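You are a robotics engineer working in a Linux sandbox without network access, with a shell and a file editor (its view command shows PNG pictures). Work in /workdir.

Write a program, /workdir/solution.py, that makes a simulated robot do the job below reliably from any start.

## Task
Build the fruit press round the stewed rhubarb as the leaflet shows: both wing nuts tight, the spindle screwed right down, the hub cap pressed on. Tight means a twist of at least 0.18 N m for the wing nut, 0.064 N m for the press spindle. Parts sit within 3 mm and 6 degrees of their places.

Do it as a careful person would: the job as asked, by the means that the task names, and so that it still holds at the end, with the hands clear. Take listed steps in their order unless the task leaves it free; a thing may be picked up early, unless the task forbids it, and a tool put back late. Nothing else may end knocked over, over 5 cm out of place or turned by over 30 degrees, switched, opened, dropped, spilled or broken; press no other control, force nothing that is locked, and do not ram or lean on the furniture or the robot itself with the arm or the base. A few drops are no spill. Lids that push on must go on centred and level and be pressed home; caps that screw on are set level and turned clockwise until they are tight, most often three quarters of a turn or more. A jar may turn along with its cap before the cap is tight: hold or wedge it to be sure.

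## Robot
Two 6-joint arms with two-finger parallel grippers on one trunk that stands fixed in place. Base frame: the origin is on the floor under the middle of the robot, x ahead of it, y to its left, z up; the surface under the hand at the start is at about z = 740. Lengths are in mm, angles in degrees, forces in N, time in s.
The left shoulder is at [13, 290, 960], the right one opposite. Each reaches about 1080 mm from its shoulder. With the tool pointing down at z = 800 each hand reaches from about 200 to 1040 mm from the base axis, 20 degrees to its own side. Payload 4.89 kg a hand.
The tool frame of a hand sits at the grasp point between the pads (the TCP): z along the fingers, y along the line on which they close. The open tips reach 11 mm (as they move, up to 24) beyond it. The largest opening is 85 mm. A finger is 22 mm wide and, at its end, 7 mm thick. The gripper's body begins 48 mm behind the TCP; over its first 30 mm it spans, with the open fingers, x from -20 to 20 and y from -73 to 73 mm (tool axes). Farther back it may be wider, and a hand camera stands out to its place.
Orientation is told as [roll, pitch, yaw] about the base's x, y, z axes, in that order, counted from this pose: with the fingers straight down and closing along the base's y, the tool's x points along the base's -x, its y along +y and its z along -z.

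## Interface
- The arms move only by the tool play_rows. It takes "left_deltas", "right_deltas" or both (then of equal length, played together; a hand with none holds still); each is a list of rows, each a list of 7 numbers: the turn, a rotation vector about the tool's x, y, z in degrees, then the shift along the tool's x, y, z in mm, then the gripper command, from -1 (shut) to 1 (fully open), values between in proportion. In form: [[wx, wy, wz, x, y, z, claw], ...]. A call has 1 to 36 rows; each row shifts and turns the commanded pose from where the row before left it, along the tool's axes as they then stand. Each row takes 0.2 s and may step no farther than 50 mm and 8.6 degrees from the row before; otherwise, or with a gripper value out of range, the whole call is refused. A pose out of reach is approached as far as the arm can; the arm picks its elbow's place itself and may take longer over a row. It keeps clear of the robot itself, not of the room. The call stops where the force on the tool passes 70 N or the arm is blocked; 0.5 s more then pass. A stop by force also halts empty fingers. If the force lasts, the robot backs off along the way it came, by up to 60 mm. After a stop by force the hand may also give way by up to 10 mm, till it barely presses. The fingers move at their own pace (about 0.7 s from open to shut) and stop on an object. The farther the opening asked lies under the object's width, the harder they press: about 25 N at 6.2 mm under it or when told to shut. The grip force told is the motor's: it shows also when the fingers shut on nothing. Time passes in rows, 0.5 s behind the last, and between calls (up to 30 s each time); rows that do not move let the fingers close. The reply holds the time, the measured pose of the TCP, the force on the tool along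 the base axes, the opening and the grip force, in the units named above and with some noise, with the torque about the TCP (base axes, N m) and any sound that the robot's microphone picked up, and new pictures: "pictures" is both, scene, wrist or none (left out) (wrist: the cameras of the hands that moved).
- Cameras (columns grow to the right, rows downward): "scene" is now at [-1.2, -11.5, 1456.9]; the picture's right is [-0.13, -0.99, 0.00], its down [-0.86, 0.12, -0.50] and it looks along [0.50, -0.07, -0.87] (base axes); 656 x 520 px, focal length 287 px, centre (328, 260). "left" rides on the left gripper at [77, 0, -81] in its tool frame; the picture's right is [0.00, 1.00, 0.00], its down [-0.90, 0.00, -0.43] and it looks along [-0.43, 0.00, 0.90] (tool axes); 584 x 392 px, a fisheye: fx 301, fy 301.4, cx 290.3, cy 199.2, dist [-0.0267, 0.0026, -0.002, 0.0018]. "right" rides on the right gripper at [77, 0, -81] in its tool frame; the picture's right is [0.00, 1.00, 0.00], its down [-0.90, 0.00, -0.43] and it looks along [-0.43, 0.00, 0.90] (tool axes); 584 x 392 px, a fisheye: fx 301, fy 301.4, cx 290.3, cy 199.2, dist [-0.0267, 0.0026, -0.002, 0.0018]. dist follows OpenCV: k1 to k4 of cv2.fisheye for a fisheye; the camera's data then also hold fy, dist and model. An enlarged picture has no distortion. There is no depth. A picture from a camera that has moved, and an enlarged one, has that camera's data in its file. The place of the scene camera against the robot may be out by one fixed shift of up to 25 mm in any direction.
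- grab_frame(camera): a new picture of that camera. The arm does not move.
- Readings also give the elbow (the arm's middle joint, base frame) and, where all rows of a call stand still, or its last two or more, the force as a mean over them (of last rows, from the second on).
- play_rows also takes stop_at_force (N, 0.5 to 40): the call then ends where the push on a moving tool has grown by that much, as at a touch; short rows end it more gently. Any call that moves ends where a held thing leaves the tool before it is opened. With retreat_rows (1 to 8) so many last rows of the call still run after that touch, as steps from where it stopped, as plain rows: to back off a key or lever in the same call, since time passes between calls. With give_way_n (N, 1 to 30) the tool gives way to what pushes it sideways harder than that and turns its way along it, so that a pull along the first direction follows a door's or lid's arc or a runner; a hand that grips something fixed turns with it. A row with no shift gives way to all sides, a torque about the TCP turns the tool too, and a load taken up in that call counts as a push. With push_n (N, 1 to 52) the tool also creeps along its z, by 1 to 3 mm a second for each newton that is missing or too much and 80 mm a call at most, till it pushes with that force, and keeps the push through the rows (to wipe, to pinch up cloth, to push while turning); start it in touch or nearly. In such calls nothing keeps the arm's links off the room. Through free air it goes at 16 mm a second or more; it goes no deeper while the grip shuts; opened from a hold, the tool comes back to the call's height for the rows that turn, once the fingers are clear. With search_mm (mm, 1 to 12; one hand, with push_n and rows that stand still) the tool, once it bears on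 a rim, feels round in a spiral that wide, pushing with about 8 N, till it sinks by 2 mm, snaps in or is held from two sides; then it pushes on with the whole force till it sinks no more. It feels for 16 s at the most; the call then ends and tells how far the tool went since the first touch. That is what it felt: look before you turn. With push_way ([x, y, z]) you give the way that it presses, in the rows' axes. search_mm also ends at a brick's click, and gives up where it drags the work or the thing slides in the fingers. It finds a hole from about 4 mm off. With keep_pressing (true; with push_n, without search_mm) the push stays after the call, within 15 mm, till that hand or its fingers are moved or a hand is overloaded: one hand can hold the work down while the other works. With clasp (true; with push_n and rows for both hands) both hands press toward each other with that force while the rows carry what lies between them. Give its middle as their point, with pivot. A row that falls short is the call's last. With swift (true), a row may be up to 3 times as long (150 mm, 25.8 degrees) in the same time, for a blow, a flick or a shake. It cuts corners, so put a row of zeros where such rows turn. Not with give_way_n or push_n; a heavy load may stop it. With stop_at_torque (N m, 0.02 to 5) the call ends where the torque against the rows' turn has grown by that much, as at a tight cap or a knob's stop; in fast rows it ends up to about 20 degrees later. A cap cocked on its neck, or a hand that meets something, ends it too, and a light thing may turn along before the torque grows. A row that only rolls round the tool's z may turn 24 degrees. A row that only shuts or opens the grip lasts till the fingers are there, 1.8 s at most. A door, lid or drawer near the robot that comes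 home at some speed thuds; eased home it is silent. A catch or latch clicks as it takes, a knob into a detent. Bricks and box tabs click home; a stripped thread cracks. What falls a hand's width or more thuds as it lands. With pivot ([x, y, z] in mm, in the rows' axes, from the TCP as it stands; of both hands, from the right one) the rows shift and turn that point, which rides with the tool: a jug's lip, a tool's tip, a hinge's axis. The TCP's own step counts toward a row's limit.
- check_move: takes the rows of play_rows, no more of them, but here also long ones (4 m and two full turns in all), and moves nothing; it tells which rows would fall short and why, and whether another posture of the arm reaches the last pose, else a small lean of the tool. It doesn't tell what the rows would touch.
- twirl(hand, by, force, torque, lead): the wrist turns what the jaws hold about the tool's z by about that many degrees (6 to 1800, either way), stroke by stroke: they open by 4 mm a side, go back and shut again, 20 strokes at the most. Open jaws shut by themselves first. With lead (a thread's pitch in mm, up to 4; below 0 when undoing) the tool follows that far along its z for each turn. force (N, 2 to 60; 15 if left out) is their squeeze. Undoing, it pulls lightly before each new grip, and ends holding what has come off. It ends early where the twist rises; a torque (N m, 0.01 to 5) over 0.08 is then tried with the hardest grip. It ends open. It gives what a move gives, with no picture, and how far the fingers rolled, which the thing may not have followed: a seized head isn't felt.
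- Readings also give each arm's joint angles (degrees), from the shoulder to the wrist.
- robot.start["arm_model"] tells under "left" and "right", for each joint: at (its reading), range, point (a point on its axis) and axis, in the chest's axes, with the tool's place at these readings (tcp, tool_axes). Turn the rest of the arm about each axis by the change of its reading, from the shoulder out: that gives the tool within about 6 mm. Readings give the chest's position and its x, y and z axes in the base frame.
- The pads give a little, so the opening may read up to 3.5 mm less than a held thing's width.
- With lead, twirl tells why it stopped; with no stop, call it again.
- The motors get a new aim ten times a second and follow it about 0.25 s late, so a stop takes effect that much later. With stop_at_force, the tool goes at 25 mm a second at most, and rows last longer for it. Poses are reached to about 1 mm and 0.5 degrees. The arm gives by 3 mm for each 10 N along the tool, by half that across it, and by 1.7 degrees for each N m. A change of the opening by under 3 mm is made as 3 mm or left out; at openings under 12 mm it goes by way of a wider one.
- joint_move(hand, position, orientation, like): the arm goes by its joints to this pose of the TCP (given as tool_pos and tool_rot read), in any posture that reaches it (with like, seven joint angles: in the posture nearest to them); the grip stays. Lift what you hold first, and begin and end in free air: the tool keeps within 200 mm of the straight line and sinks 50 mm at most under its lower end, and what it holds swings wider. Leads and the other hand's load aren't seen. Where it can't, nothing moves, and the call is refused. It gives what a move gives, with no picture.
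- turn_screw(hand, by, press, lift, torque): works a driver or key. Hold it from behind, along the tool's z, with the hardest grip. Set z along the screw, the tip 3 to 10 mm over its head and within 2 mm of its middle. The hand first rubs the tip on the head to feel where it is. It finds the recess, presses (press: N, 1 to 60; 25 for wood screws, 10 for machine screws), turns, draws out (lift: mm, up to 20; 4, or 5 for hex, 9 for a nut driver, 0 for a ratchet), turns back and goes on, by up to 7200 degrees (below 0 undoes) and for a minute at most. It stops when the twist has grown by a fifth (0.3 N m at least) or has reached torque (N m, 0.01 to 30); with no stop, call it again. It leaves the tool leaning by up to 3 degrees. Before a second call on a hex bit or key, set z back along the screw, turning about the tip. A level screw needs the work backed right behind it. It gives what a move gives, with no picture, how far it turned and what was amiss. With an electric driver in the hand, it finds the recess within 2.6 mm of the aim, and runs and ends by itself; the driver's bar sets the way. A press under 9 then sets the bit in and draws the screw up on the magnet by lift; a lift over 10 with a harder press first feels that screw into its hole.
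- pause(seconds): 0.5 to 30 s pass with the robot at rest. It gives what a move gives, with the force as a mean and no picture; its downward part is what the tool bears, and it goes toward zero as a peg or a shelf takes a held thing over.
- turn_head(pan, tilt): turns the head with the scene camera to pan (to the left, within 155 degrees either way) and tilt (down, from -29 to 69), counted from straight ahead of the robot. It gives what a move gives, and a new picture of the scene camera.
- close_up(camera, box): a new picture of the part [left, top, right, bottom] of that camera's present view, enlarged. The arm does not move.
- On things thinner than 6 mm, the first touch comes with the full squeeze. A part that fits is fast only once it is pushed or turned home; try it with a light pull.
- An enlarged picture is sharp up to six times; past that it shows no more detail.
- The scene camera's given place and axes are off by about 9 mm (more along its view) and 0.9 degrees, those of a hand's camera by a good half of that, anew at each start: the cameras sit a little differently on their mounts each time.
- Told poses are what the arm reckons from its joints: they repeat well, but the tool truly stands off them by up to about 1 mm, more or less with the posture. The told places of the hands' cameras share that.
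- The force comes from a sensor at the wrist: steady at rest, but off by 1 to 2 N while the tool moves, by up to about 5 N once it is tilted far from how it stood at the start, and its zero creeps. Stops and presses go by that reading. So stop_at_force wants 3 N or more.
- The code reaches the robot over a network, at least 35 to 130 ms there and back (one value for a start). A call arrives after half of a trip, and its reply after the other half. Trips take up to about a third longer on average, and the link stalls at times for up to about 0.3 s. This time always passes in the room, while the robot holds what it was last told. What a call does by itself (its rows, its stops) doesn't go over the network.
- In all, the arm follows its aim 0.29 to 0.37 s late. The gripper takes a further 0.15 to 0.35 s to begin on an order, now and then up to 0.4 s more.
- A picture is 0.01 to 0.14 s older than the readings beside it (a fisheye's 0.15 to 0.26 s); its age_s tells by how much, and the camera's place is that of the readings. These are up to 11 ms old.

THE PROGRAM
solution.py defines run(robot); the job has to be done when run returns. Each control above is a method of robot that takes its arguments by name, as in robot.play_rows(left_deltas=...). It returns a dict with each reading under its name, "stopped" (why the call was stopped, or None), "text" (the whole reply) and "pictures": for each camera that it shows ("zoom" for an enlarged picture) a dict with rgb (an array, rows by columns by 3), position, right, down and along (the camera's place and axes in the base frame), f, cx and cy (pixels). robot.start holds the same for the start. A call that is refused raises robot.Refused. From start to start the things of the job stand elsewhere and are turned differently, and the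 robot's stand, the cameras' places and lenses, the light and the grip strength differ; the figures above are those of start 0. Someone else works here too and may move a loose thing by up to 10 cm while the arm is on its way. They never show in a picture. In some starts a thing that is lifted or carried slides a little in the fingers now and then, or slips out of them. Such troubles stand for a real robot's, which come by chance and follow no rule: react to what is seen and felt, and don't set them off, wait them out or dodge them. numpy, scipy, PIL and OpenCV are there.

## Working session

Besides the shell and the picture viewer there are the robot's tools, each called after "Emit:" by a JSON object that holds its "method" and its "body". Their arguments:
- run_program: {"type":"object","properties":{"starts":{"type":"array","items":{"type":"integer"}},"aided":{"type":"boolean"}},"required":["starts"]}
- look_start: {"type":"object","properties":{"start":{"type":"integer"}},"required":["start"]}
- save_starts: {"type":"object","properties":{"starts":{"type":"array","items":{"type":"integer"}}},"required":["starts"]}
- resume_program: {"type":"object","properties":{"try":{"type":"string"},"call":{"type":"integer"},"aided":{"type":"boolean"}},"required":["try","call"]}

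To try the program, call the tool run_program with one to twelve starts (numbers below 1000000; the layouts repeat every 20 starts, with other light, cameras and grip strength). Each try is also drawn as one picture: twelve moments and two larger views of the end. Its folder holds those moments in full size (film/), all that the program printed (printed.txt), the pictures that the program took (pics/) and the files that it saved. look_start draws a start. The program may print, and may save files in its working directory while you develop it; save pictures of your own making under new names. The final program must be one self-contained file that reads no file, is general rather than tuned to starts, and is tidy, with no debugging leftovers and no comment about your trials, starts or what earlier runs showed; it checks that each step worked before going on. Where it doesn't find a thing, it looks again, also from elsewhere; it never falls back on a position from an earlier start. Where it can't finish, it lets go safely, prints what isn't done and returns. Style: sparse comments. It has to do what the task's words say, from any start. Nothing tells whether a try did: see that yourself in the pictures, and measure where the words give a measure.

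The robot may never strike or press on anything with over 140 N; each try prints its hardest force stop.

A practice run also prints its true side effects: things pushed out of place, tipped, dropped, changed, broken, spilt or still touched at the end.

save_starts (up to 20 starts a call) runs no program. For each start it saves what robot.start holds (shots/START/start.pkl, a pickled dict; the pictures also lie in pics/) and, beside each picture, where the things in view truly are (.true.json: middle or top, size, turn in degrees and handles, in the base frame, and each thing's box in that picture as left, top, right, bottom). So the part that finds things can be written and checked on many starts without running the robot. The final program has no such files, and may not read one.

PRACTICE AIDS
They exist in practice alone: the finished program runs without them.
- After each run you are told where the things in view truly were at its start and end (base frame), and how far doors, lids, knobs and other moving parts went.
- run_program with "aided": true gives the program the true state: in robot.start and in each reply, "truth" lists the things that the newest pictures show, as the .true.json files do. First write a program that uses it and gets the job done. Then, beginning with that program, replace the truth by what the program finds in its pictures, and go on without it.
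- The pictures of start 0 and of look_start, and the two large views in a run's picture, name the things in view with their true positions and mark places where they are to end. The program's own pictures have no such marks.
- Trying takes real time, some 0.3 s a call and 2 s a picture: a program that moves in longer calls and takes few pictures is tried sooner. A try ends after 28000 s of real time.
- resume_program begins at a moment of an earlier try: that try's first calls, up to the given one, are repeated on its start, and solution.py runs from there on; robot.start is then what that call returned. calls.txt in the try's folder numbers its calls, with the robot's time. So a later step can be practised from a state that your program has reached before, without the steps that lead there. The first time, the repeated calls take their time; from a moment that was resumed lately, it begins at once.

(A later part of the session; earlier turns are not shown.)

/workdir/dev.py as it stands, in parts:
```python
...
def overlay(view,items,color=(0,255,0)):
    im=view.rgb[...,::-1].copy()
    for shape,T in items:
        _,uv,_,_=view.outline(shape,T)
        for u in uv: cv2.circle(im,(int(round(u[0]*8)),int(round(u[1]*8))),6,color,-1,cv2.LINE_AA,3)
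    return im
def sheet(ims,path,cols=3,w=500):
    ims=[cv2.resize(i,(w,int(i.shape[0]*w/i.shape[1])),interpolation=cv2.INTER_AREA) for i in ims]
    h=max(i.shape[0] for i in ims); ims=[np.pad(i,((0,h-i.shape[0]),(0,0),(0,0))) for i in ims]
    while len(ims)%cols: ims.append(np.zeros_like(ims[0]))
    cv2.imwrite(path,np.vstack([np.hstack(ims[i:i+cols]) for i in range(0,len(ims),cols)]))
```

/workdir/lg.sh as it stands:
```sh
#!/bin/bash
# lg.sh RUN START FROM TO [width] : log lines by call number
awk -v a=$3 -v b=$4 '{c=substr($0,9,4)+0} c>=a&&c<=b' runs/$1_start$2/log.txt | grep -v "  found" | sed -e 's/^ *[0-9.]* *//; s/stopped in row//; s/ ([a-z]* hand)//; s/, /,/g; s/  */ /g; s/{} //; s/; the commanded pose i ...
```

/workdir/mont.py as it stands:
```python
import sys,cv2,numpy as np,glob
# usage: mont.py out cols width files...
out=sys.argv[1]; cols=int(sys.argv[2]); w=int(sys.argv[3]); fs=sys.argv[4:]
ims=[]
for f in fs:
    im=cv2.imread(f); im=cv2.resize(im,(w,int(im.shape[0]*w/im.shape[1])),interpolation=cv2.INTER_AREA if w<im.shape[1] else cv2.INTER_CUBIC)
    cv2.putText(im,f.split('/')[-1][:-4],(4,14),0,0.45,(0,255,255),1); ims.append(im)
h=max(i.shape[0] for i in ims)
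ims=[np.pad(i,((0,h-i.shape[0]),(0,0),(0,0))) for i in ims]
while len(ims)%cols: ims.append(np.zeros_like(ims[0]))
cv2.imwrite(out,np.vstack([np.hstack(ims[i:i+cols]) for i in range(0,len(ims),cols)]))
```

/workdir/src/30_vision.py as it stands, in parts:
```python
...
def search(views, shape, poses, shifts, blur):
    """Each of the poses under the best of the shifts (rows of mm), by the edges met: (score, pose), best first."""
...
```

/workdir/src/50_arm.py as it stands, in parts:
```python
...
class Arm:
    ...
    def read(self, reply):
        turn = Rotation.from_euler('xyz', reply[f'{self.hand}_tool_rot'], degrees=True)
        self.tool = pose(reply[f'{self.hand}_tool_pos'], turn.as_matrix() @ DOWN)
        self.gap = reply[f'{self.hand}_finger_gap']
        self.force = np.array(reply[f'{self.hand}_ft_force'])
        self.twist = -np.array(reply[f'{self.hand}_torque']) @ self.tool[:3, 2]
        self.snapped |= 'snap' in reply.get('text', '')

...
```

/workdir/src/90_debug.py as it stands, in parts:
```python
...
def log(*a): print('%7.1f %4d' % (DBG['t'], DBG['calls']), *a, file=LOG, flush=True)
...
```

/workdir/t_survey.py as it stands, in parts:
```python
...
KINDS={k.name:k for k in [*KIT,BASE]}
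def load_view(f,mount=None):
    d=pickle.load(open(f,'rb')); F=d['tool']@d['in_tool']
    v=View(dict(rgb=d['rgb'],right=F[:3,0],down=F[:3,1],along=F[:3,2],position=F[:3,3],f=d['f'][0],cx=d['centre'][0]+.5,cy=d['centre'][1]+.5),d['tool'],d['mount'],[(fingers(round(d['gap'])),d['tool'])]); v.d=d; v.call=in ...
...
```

```bash
cd /workdir && ./lg.sh 018 81 690 718 150 | tail -22;  ./lg.sh 018 94 484 534 150 | grep -v "^[0-9]* \. r [0-9]* \["; python3 mont.py pics/m.png 4 350 runs/018_start81/o071[0-9]*.jpg runs/018_start94/o049[0-9]*insp*.jpg runs/018_start94/o0500*insp*.jpg runs/018_start94/o05[23][0-9]*{insp,last}*.jpg
```

```text
694 . r 0 {seconds: 0.5} [439.7,39.9,950.6] [0.1,0.1,44.5] F [-0.3,-0.8,-0.3] T [0.21,0.14,0.11] gap 16.0 45.1 
695 . r 1 [439.7,40.0,950.6] [0.1,0.1,41.9] F [0.4,-0.1,-0.9] T [0.0,0.08,0.33] gap 16.0 44.8 
696 . r 0 {seconds: 0.5} [439.7,40.0,950.6] [0.1,0.1,41.6] F [-0.3,-1.0,-0.2] T [0.23,0.13,0.13] gap 16.0 44.2 
697 . r 1 [439.7,40.0,950.5] [0.1,0.1,38.9] F [0.2,-0.2,-0.8] T [0.03,0.03,0.39] gap 16.0 44.3 
698 . r 0 {seconds: 0.5} [439.7,40.0,950.5] [0.1,0.1,38.6] F [-0.5,-1.1,-0.3] T [0.19,0.1,0.17] gap 16.0 44.5 
699 . r 1 [439.8,40.0,950.5] [0.1,0.1,35.9] F [0.5,-0.3,-0.9] T [0.08,0.04,0.42] gap 16.0 45.0 
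700 . r 0 {seconds: 0.5} [439.8,40.0,950.5] [0.1,0.1,35.6] F [1.9,0.0,-0.9] T [0.05,0.15,0.3] gap 16.0 44.6 
701 . r 0 {seconds: 0.5} [439.8,40.0,950.5] [0.1,0.1,35.4] F [0.8,1.0,-1.0] T [-0.01,-0.14,0.23] gap 16.0 44.8 
702 . r 0 {seconds: 0.5} [439.8,40.0,950.5] [0.1,0.1,35.4] F [0.2,-0.1,-1.0] T [0.16,-0.03,0.23] gap 16.0 44.5 
703 . r 1 [439.8,40.0,950.5] [0.1,0.1,33.3] F [0.6,2.8,-0.7] T [0.07,0.03,0.44] gap 16.0 44.8 
704 . r 0 {seconds: 0.5} [439.8,40.0,950.5] [0.2,0.0,32.9] F [0.3,2.8,0.1] T [0.0,0.19,0.25] gap 16.0 44.8 
705 . r 0 {seconds: 0.5} [439.7,40.0,950.5] [0.2,0.0,32.8] F [0.5,2.9,-0.1] T [0.01,0.14,0.18] gap 16.0 44.6 
706 . r 0 {seconds: 0.5} [439.8,39.9,950.5] [0.3,0.0,32.7] F [1.3,4.5,-0.6] T [-0.24,0.02,0.26] gap 16.0 45.0 
707 . r 1 [439.8,40.0,950.5] [0.2,0.1,30.1] F [1.0,0.3,-1.1] T [0.19,0.11,0.55] gap 16.0 44.9 
708 . r 0 {seconds: 0.5} [439.8,40.0,950.5] [0.1,0.2,29.8] F [0.7,-0.6,-0.1] T [0.06,0.25,0.29] gap 16.0 44.8 
709 . r 0 {seconds: 0.5} [439.8,40.1,950.5] [0.0,0.2,29.7] F [0.9,1.0,-1.0] T [0.26,-0.04,0.37] gap 16.0 44.7 
710 . r 0 {seconds: 0.5} [439.8,40.1,950.5] [-0.1,0.3,29.6] F [1.1,0.3,-0.3] T [-0.23,0.14,0.21] gap 16.0 44.5 
711 . r 1 [439.7,39.7,950.4] [-0.1,0.3,29.1] F [0.2,0.2,-1.0] T [-0.02,0.04,-0.03] gap 52.0 0.0 
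712 . r 5 [439.8,39.7,990.6] [-0.1,0.3,29.1] F [0.2,-0.3,-1.0] T [0.06,0.05,-0.04] gap 52.0 0.1 
714 . r 15 [464.0,15.5,1014.6] [0.0,25.6,-44.5] F [-0.4,0.4,-3.2] T [0.13,0.16,-0.03] gap 84.8 0.1 
717 . r 10 [423.4,48.8,1019.5] [0.0,-9.4,-29.5] F [0.6,-1.0,-0.8] T [0.15,0.07,-0.02] gap 84.8 0.0 
718 inspect wing nut 0.69 [423.1 35.5 782.2] tilt 89.8 yaw 104.6 moved 141.0 130.9 miss 6.6 -158.0 89.8
485 hold 0.91 shift [-0.1 -0.2 0.2] turn [0.2 0.4 0.6] gap 40.7
485 - put right
489 hold 0.95 shift [-0.1 -0.2 0.2] turn [0.4 0.2 0.1] gap 40.7
489 - lower right
492 . r 3 {force: 4} [416.7,-438.4,774.5] [0.9,62.2,-75.9] F [1.0,0.6,0.5] T [-0.12,0.09,0.13] gap 19.6 0.3 STOP 3: the force on the tool changed by a
500 inspect wing nut 0.44 [ 422.3 -455. 749. ] tilt 3.6 yaw -7.9 moved 23.4 142.8 miss 445.6 -180.4 3.6
500 SURVEY
516 . l 16 [448.3,251.3,946.2] [0.0,40.3,0.0] F [-0.2,-0.3,-1.2] T [0.05,0.09,-0.02] gap 85.1 0.0 
519 . l 9 [615.1,274.4,945.6] [0.1,40.4,15.0] F [-0.4,-0.3,-1.9] T [0.0,0.11,-0.02] gap 85.1 0.0 
522 . l 19 [379.7,699.4,1099.6] [0.1,0.0,45.1] F [0.3,-0.3,-0.2] T [0.05,0.03,0.0] gap 85.1 0.0 
529 inspect wing nut 0.46 [ 380.1 -527. 737.5] tilt 2.8 yaw 18.3 moved 22.2 98.1 miss 517.0 -192.0 2.8
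529 - pick right
529 plan right pinch [ 0. 0. 17.] facing 0 lean 0 depth 4 aside 0 wing nut [ 378.4 -526.7 772.9] tilt 177.2 yaw 108.3
533 last look 0.39 [ 380.1 -527.5 737.5] tilt 2.8 yaw 18.0 moved 0.5 0.3
```

View /workdir/pics/m.png

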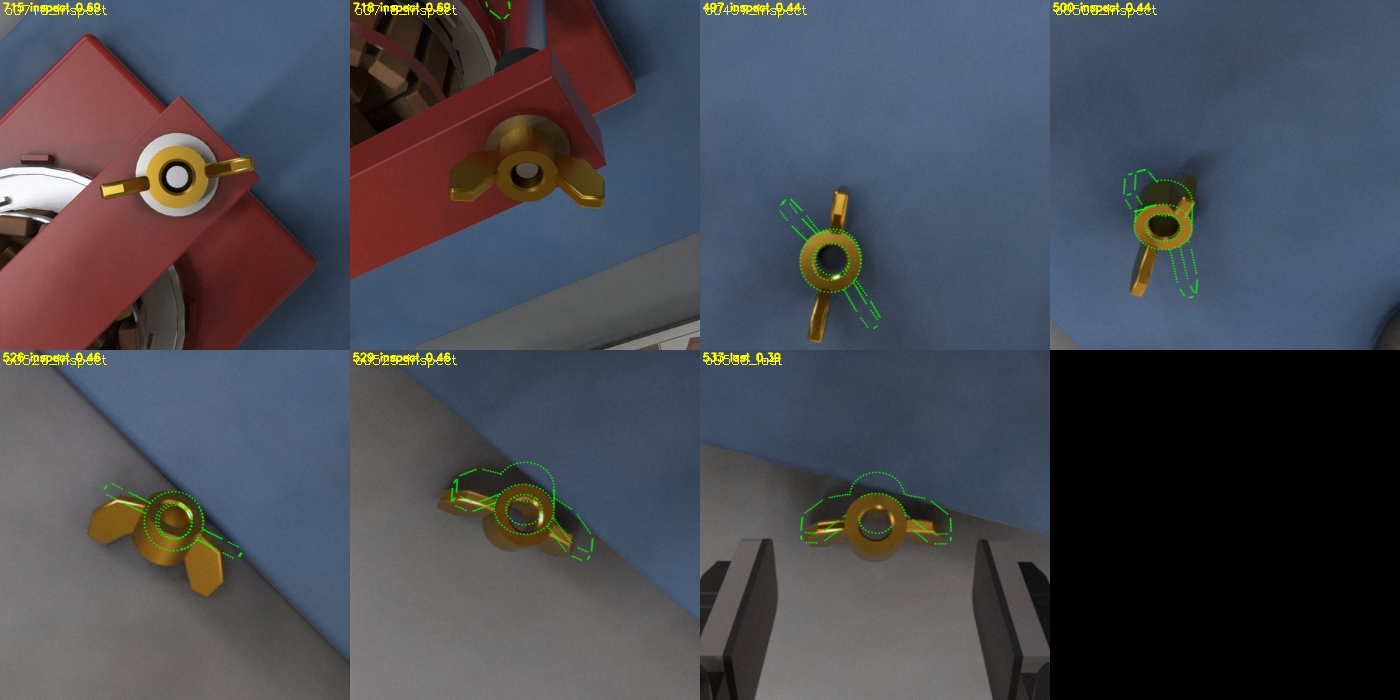

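```bash
cd /workdir && cat > t_tight.py <<'E'
import sys,glob,re
for d in sorted(glob.glob('runs/%s_start*'%sys.argv[1]),key=lambda d:int(d.split('start')[1])):
    L=open(d+'/log.txt').read().split('\n'); on=False; out=[]; step=''; strokes=0
    for l in L:
        b=l[13:]
        if b.startswith('=== STEP'): step=b.split()[2]; strokes=0
        if b.startswith('- take_for'): strokes+=1
        if b.startswith('- tighten'): on=True; out.append('\n   s%s n%d:'%(step,strokes)); y0=None; continue
        if on:
            m=re.search(r'\. r (\d+) .*?\} \[(.*?)\] \[(.*?)\] F \[(.*?)\] T \[(.*?)\] gap (\S+) (\S+)',b)
            if not m or float(m.group(6))>45: on=False; out.append('g%s'%g); continue
            g=m.group(7); yaw=float(m.group(3).split(',')[2]); tz=float(m.group(5).split(',')[2]); y0=yaw if y0 is None else y0
            out.append(('|%.0f°:%.0f'%((y0-yaw+180)%360-180,tz*100)) if m.group(1)=='1' else '%.0f'%(tz*100))
    print(d.split('start')[1],' '.join(out)[:1500])
E
python3 t_tight.py 018 | cut -c1-260 | grep -v "^[0-9]* $" | head -48
```

```text
   s12 n11: -9 |2°:13 3 |6°:10 5 |8°:8 4 |12°:4 -6 |15°:2 -5 |18°:-3 -9 |20°:6 2 |24°:16 5 |26°:18 11 |29°:21 7 |32°:29 11 |35°:33 13 |38°:39 17 |41°:42 30 23 23 |44°:44 25 18 26 |47°:55 29 37 21 g44.5 
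   s14 n4: -14 |3°:4 4 3 3 |6°:5 2 |8°:6 4 4 4 |9°:-7 -7 g0.0
   s12 n11: -7 |2°:14 10 |5°:18 14 |8°:21 11 |11°:31 22 |14°:30 24 |17°:41 20 |20°:36 34 24 20 |23°:48 34 25 35 g22.7 
   s14 n4: -7 |2°:10 10 10 9 |2°:1 -2 g0.0
   s12 n11: -7 |2°:16 12 |6°:15 9 |9°:15 1 |12°:10 5 |15°:6 2 |18°:4 -7 |21°:-1 -8 |24°:11 6 |26°:22 9 |29°:26 11 |32°:31 20 |35°:34 24 |38°:38 25 |41°:41 32 19 14 |44°:51 28 28 20 |47°:57 46 27 20 |50°:62 39 24 30 |52°:69 47 39 35 g38.9 
   s13 n11: -7 |2°:17 10 |5°:12 4 |8°:10 6 |12°:7 -2 |14°:3 -8 |18°:1 -10 |20°:13 11 |23°:18 10 |26°:24 18 |29°:27 23 |32°:30 20 |35°:37 16 |38°:42 23 |41°:44 40 12 35 |44°:50 16 |47°:57 27 |50°:63 28 |52°:69 54 33 39 g39.2 
   s14 n4: -5 |2°:10 10 |6°:11 10 |9°:12 10 |12°:12 12 12 12 |12°:0 0 g0.2
   s12 n11: -6 |2°:14 12 |6°:10 4 |8°:6 1 |12°:2 -2 |15°:-2 -4 |18°:1 -3 |20°:13 10 |23°:19 11 |26°:22 14 |29°:25 18 |32°:31 25 |35°:38 25 |38°:42 30 20 20 |41°:47 37 25 21 |44°:55 37 28 24 |46°:60 43 30 26 |50°:63 41 36 29 g42.0
   s12 n11: -7 |3°:10 4 |6°:6 1 |9°:2 -2 |12°:-2 -6 |15°:7 3 |18°:13 10 |21°:18 11 |24°:20 14 |26°:23 13 |29°:26 14 |32°:31 24 |35°:36 21 |38°:42 28 |41°:45 39 28 21 |44°:48 32 28 23 |47°:58 35 31 29 g30.5 
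   s12 n12: -1 |3°:13 5 |6°:10 -2 |9°:7 0 |12°:5 -3 |15°:3 1 |18°:2 -4 |21°:12 11 |23°:25 20 |26°:41 32 21 21 |29°:56 38 30 32 g31.1 
   s12 n13: -7 |3°:27 23 |5°:45 32 27 25 |8°:65 51 41 37 g30.3 
   s13 n11: -1 |2°:18 8 |6°:24 18 |8°:27 18 |11°:28 14 |14°:38 30 26 17 |17°:41 23 |20°:38 30 37 23 g31.0 
   s14 n4: -7 |3°:10 9 |6°:11 11 |9°:13 11 |12°:12 10 |15°:12 11 |17°:44 44 45 43 |18°:1 -1 g0.0
   s12 n11: -8 |3°:11 2 |6°:8 2 |9°:3 -1 |12°:-1 -6 |15°:3 -3 |18°:15 12 |21°:18 10 |24°:22 11 |26°:27 16 |29°:32 16 |33°:37 25 |35°:40 26 |38°:45 35 23 16 |41°:48 34 36 27 g43.1 
   s14 n4: -1 |3°:12 11 |6°:13 12 12 11 |6°:3 -1 g0.1
   s12 n11: -13 |3°:17 10 |6°:15 7 |9°:11 1 |12°:5 -3 |15°:4 -1 |18°:-1 -1 |21°:1 0 |24°:13 2 |26°:20 11 |29°:24 7 |32°:30 18 |35°:31 15 |38°:40 17 |41°:43 27 29 19 |44°:48 35 28 24 g40.1 
   s13 n11: -14 |2°:11 -3 |5°:14 8 |8°:10 2 |12°:8 -16 |14°:4 -6 |18°:0 -11 |21°:-5 -21 |24°:10 3 |26°:16 13 |29°:22 12 |32°:22 9 |35°:29 5 |38°:36 22 |41°:41 20 |44°:41 11 |47°:41 42 40 14 g40.2 
   s14 n4: -12 |2°:6 5 |6°:9 6 |8°:9 7 8 7 |9°:-3 -6 g0.0
   s12 n11: -4 |3°:5 4 |6°:1 0 |9°:-1 -3 |12°:-3 -7 |15°:8 5 |18°:10 2 |21°:15 11 |24°:14 11 |26°:20 15 |29°:28 20 |32°:28 19 |35°:36 18 |38°:39 27 19 16 |41°:44 31 24 29 g34.8 
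   s13 n11: -2 |3°:8 0 |6°:5 0 |9°:1 -3 |12°:-2 -8 |15°:-4 -10 |18°:6 2 |21°:12 1 |24°:16 13 |27°:19 13 |30°:21 8 |32°:24 25 7 10 |35°:28 25 10 12 |38°:35 17 |41°:43 40 15 10 |44°:43 28 35 8 |47°:49 35 20 29 g34.5 
   s14 n4: -12 |2°:8 8 |5°:8 7 |8°:11 10 10 10 |9°:-1 -4 g0.0
   s12 n11: -11 |2°:6 2 |6°:-1 -2 |9°:-2 -5 |12°:-9 -10 |14°:3 -3 |17°:9 5 |20°:12 2 |23°:16 6 |26°:19 7 |29°:25 13 |32°:30 20 |35°:35 18 |38°:38 26 20 17 |41°:48 38 26 22 |44°:54 33 28 22 |47°:56 43 29 30 g35.3 
   s14 n4: -8 |3°:6 5 |6°:7 7 |9°:7 7 |12°:8 7 |15°:8 6 |18°:12 10 9 10 |18°:-1 -5 g0.0
```

```bash
cd /workdir && grep -h "heard" runs/018_start*/log.txt | sed 's/.*\(heard[^]]*\).*/\1/' | sort | uniq -c; grep -E "STEP|inspect|plan" runs/018_start99/log.txt | sed -n '/STEP 4/,/STEP 11/p' | cut -c9-150 | grep -v "miss [0-9][0-9][0-9]"; grep -E "STEP|inspect|plan" runs/018_start84/log.txt | sed -n '/STEP 4/,/STEP 10/p' | cut -c9-150 | grep -v "miss [0-9][0-9][0-9]"
```

```text
      7 heard: snap'
      1 heard: thud'
 198 === STEP 4 pressing block wall 627 cpu 72
 208 plan right pinch [ 0.  0. 11.] facing 1 lean 0 depth 7 aside 0 pressing block [ 339.5 -271.5  777.6] tilt 180.0 yaw 92.0
 232 inspect pressing block 0.84 [388.7 -40.  852.6] tilt 2.1 yaw 179.4 moved 2.9 2.3 miss 1.2 -0.2 2.2
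 232 === STEP 5 pressing block wall 693 cpu 75
 239 plan right pinch [-15.   0.  11.] facing 0 lean -12 depth 7 aside 0 pressing block [ 315.  -493.6  767.9] tilt 168.0 yaw -14.4
 264 inspect pressing block 0.87 [389.8 -79.2 852.5] tilt 0.5 yaw 0.3 moved 0.8 0.7 miss 0.6 -0.2 0.5
 264 === STEP 6 pressure pad wall 769 cpu 78
 271 plan right pinch [0. 0. 7.] facing 19 lean -12 depth 3 aside 7 pressure pad [ 299.2 -387.2  771.2] tilt 168.0 yaw 15.0
 296 inspect pressure pad 0.92 [389.1 -58.4 871.4] tilt 1.9 yaw 105.5 moved 1.9 1.9 miss 1.3 -1.3 1.9
 296 === STEP 7 spacer collar wall 840 cpu 84
 303 plan right pinch [ 0.  0. 12.] facing 16 lean 0 depth 7 aside 0 spacer collar [ 494.9 -425.1  777.8] tilt 180.0 yaw -30.0
 327 inspect spacer collar 0.98 [390.6  40.3 875.6] tilt 0.4 yaw 59.9 moved 1.3 0.7 miss 0.6 0.8 0.4
 327 === STEP 8 spacer collar wall 917 cpu 93
 333 plan right pinch [ 0.  0. 12.] facing 22 lean 0 depth 7 aside 0 spacer collar [ 371.4 -456.9  778.4] tilt 180.0 yaw 60.0
 358 inspect spacer collar 0.98 [ 390.6 -159.6  874.4] tilt 0.4 yaw 45.0 moved 0.7 0.4 miss 0.2 -0.2 0.5
 358 === STEP 9 cross beam wall 984 cpu 101
 364 plan right pinch [ 0.  0. 11.] facing 1 lean 0 depth 7 aside 0 cross beam [550.5 -59.5 775.4] tilt 180.0 yaw 90.0
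 388 inspect cross beam 0.96 [389.5 -58.8 898.1] tilt 2.5 yaw 90.0 moved 1.2 2.1 miss 0.8 -0.6 2.5
 388 === STEP 10 washer wall 1043 cpu 103
 395 plan right pinch [0.  0.  1.5] facing 6 lean 0 depth 3 aside 0 washer [ 445.2 -229.4  778.6] tilt 180.0 yaw -180.0
 419 inspect washer 0.99 [389.7  41.1 919.3] tilt 0.4 yaw 30.3 moved 1.1 0.7 miss 0.7 0.5 0.4
 419 === STEP 11 washer wall 1108 cpu 105
 215 === STEP 4 pressing block wall 803 cpu 74
 225 plan right pinch [ 0.  0. 11.] facing 0 lean 0 depth 7 aside 0 pressing block [ 352.  -242.8  777.6] tilt 180.0 yaw -138.5
 249 inspect pressing block 0.85 [387.9 -38.8 852.5] tilt 2.6 yaw -0.9 moved 1.9 2.7 miss 1.7 -0.3 2.7
 249 === STEP 5 pressing block wall 867 cpu 77
 256 plan right pinch [ 0.  0. 11.] facing 1 lean 0 depth 7 aside 0 pressing block [ 438.7 -492.   768.3] tilt 180.0 yaw 6.1
 280 inspect pressing block 0.94 [389.7 -78.8 852.3] tilt 0.6 yaw 179.5 moved 1.1 0.8 miss 0.8 -0.4 0.7
 280 === STEP 6 pressure pad wall 931 cpu 79
 287 plan right pinch [0. 0. 7.] facing 23 lean -12 depth 4.5 aside 0 pressure pad [ 336.1 -354.2  771.2] tilt 168.0 yaw 75.0
 312 inspect pressure pad 0.89 [389.2 -59.1 871.1] tilt 0.8 yaw 29.9 moved 2.1 0.8 miss 0.7 -1.6 0.7
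 312 === STEP 7 spacer collar wall 1002 cpu 84
 349 plan right pinch [ 0.  0. 12.] facing 1 lean 0 depth 7 aside -4 spacer collar [ 354.2 -423.4  778.9] tilt 180.0 yaw 105.0
 373 inspect spacer collar 0.93 [390.4  40.4 874.6] tilt 0.3 yaw 74.9 moved 0.7 0.3 miss 0.6 -0.1 0.3
 373 === STEP 8 spacer collar wall 1169 cpu 123
 380 plan right pinch [ 0.  0. 12.] facing 0 lean 24 depth 7 aside 0 spacer collar [ 293.2 -500.4  766.8] tilt 156.0 yaw 93.3
 406 inspect spacer collar 0.96 [ 390.4 -160.2  874.8] tilt 0.2 yaw -180.0 moved 0.5 0.0 miss 0.8 0.1 0.3
 406 === STEP 9 cross beam wall 1246 cpu 127
 412 plan right pinch [ 0.  0. 11.] facing 1 lean 0 depth 7 aside 0 cross beam [549.6 -59.5 776.7] tilt 178.3 yaw 90.0
 438 inspect cross beam 0.91 [389.6 -59.8 897.4] tilt 0.9 yaw 90.0 moved 2.0 2.2 miss 0.3 -1.3 0.9
 438 === STEP 10 washer wall 1367 cpu 129
```

```bash
cd /workdir && cat > t_over.py <<'E'
"""t_over.py RUN START kinds call call ... : overlay the believed poses of those kinds on saved views"""
from t_survey import *
ims=[]
for c in sys.argv[4:]:
    f=min(glob.glob('runs/%s_start%s/v*.pkl'%tuple(sys.argv[1:3])),key=lambda f:abs(int(f[-8:-4])-int(c))); v=load_view(f)
    im=overlay(v,[(KINDS[n].shape,T) for n,T,_ in v.d['things'] if n.split()[-1] in sys.argv[3].split(',')]); cv2.putText(im,str(v.call),(4,24),0,.9,(0,255,255),2); ims.append(im)
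sheet(ims,'pics/m.png',min(4,len(ims)),360)
E
python3 t_over.py 018 99 pad,block 285 293 296 355 377 385 388 408; cp pics/m.png pics/m1.png; python3 t_over.py 018 84 pad,block 309 312 427 435 438 900 1000 1030; python3 -c "
import cv2,numpy as np
cv2.imwrite('pics/m.png',np.vstack([cv2.imread('pics/m1.png'),cv2.imread('pics/m.png')]))"
```

```text
(no output)
```

View /workdir/pics/m.png

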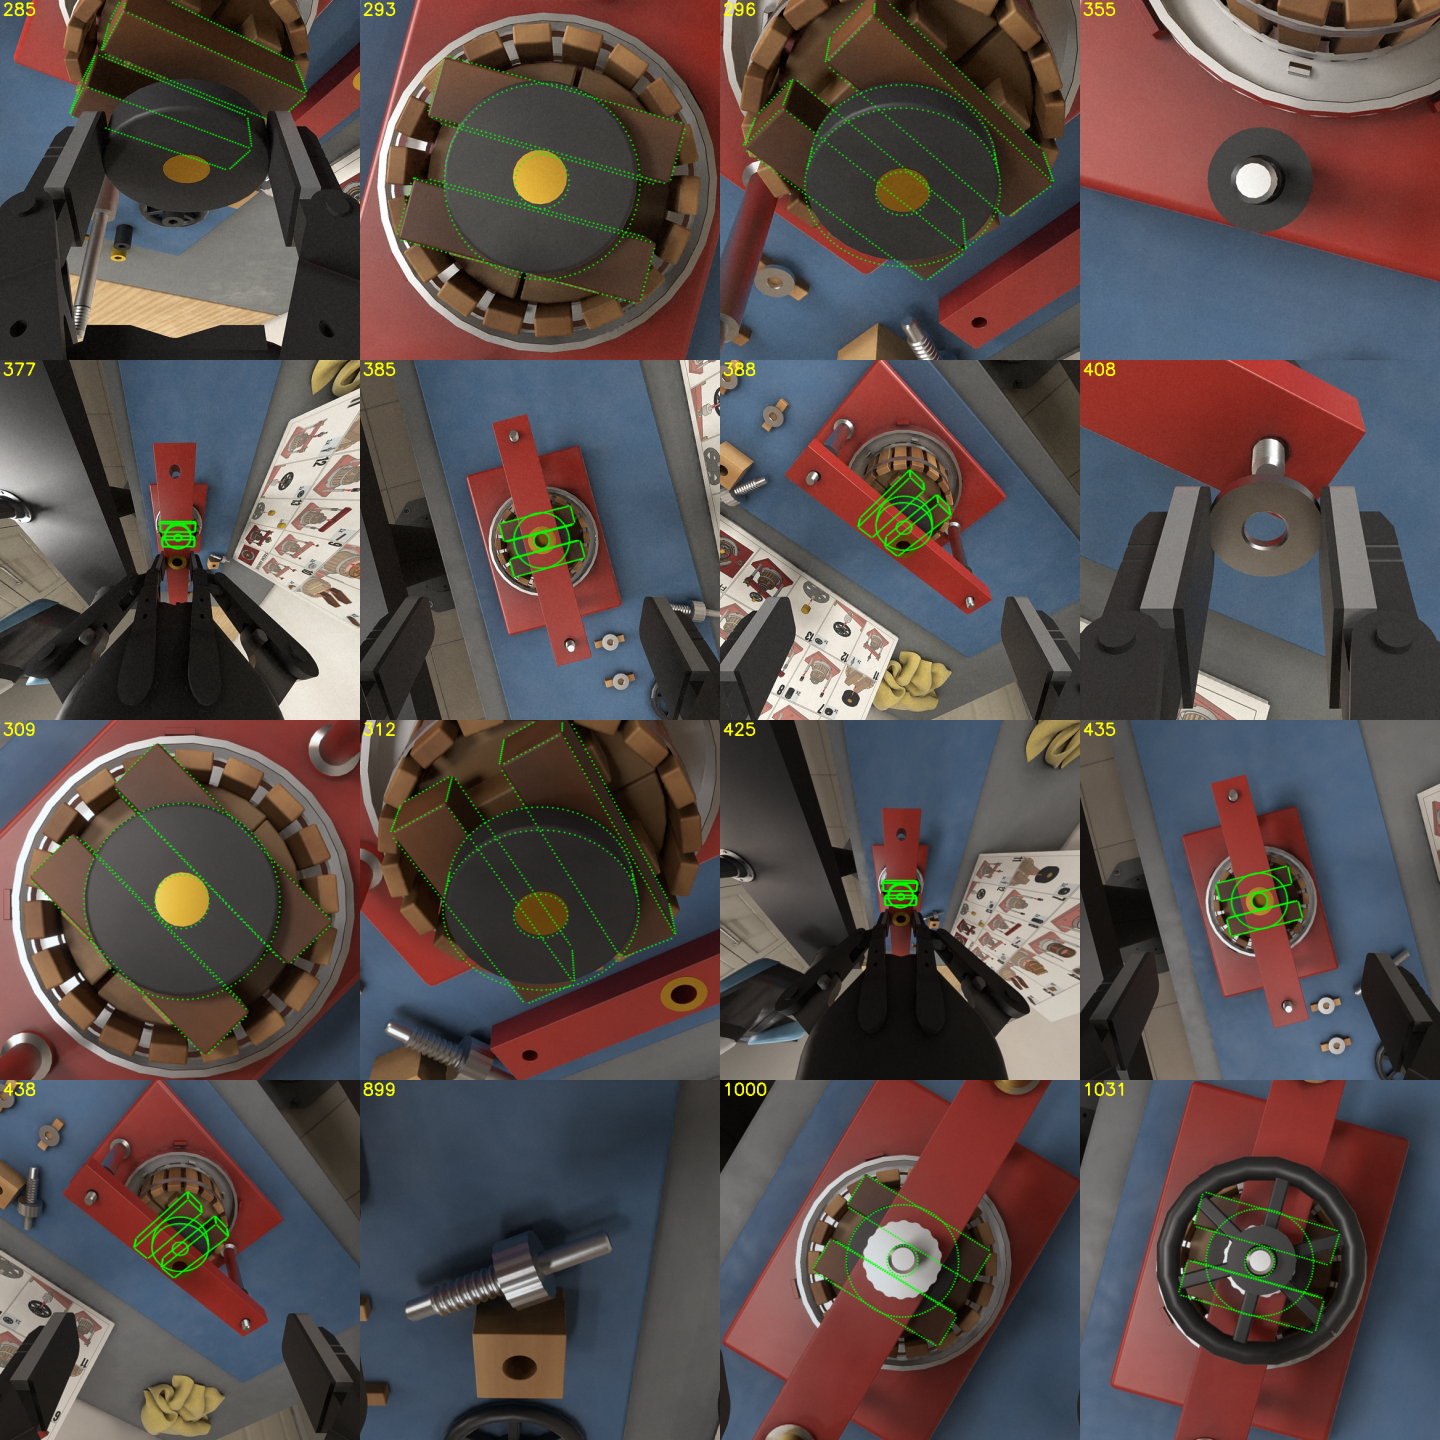

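```bash
cd /workdir && wc -l src/* && ls runs | tail -30
```

```text
   265 src/10_geometry.py
    90 src/15_arm.py
   178 src/20_parts.py
   201 src/30_vision.py
    89 src/35_detect.py
    28 src/36_scene.py
   136 src/40_bench.py
   215 src/50_arm.py
   179 src/55_plan.py
   489 src/60_job.py
   118 src/90_debug.py
    55 src/explib.py
    57 src/xarm.py
  2100 total
015_start48
015_start49
016_start50
016_start51
016_start52
016_start53
016_start54
016_start55
016_start56
016_start57
016_start58
016_start59
017_start61
017_start62
017_start65
017_start72
017_start78
017_start79
018_start81
018_start82
018_start84
018_start85
018_start87
018_start88
018_start90
018_start92
018_start94
018_start96
018_start97
018_start99
```

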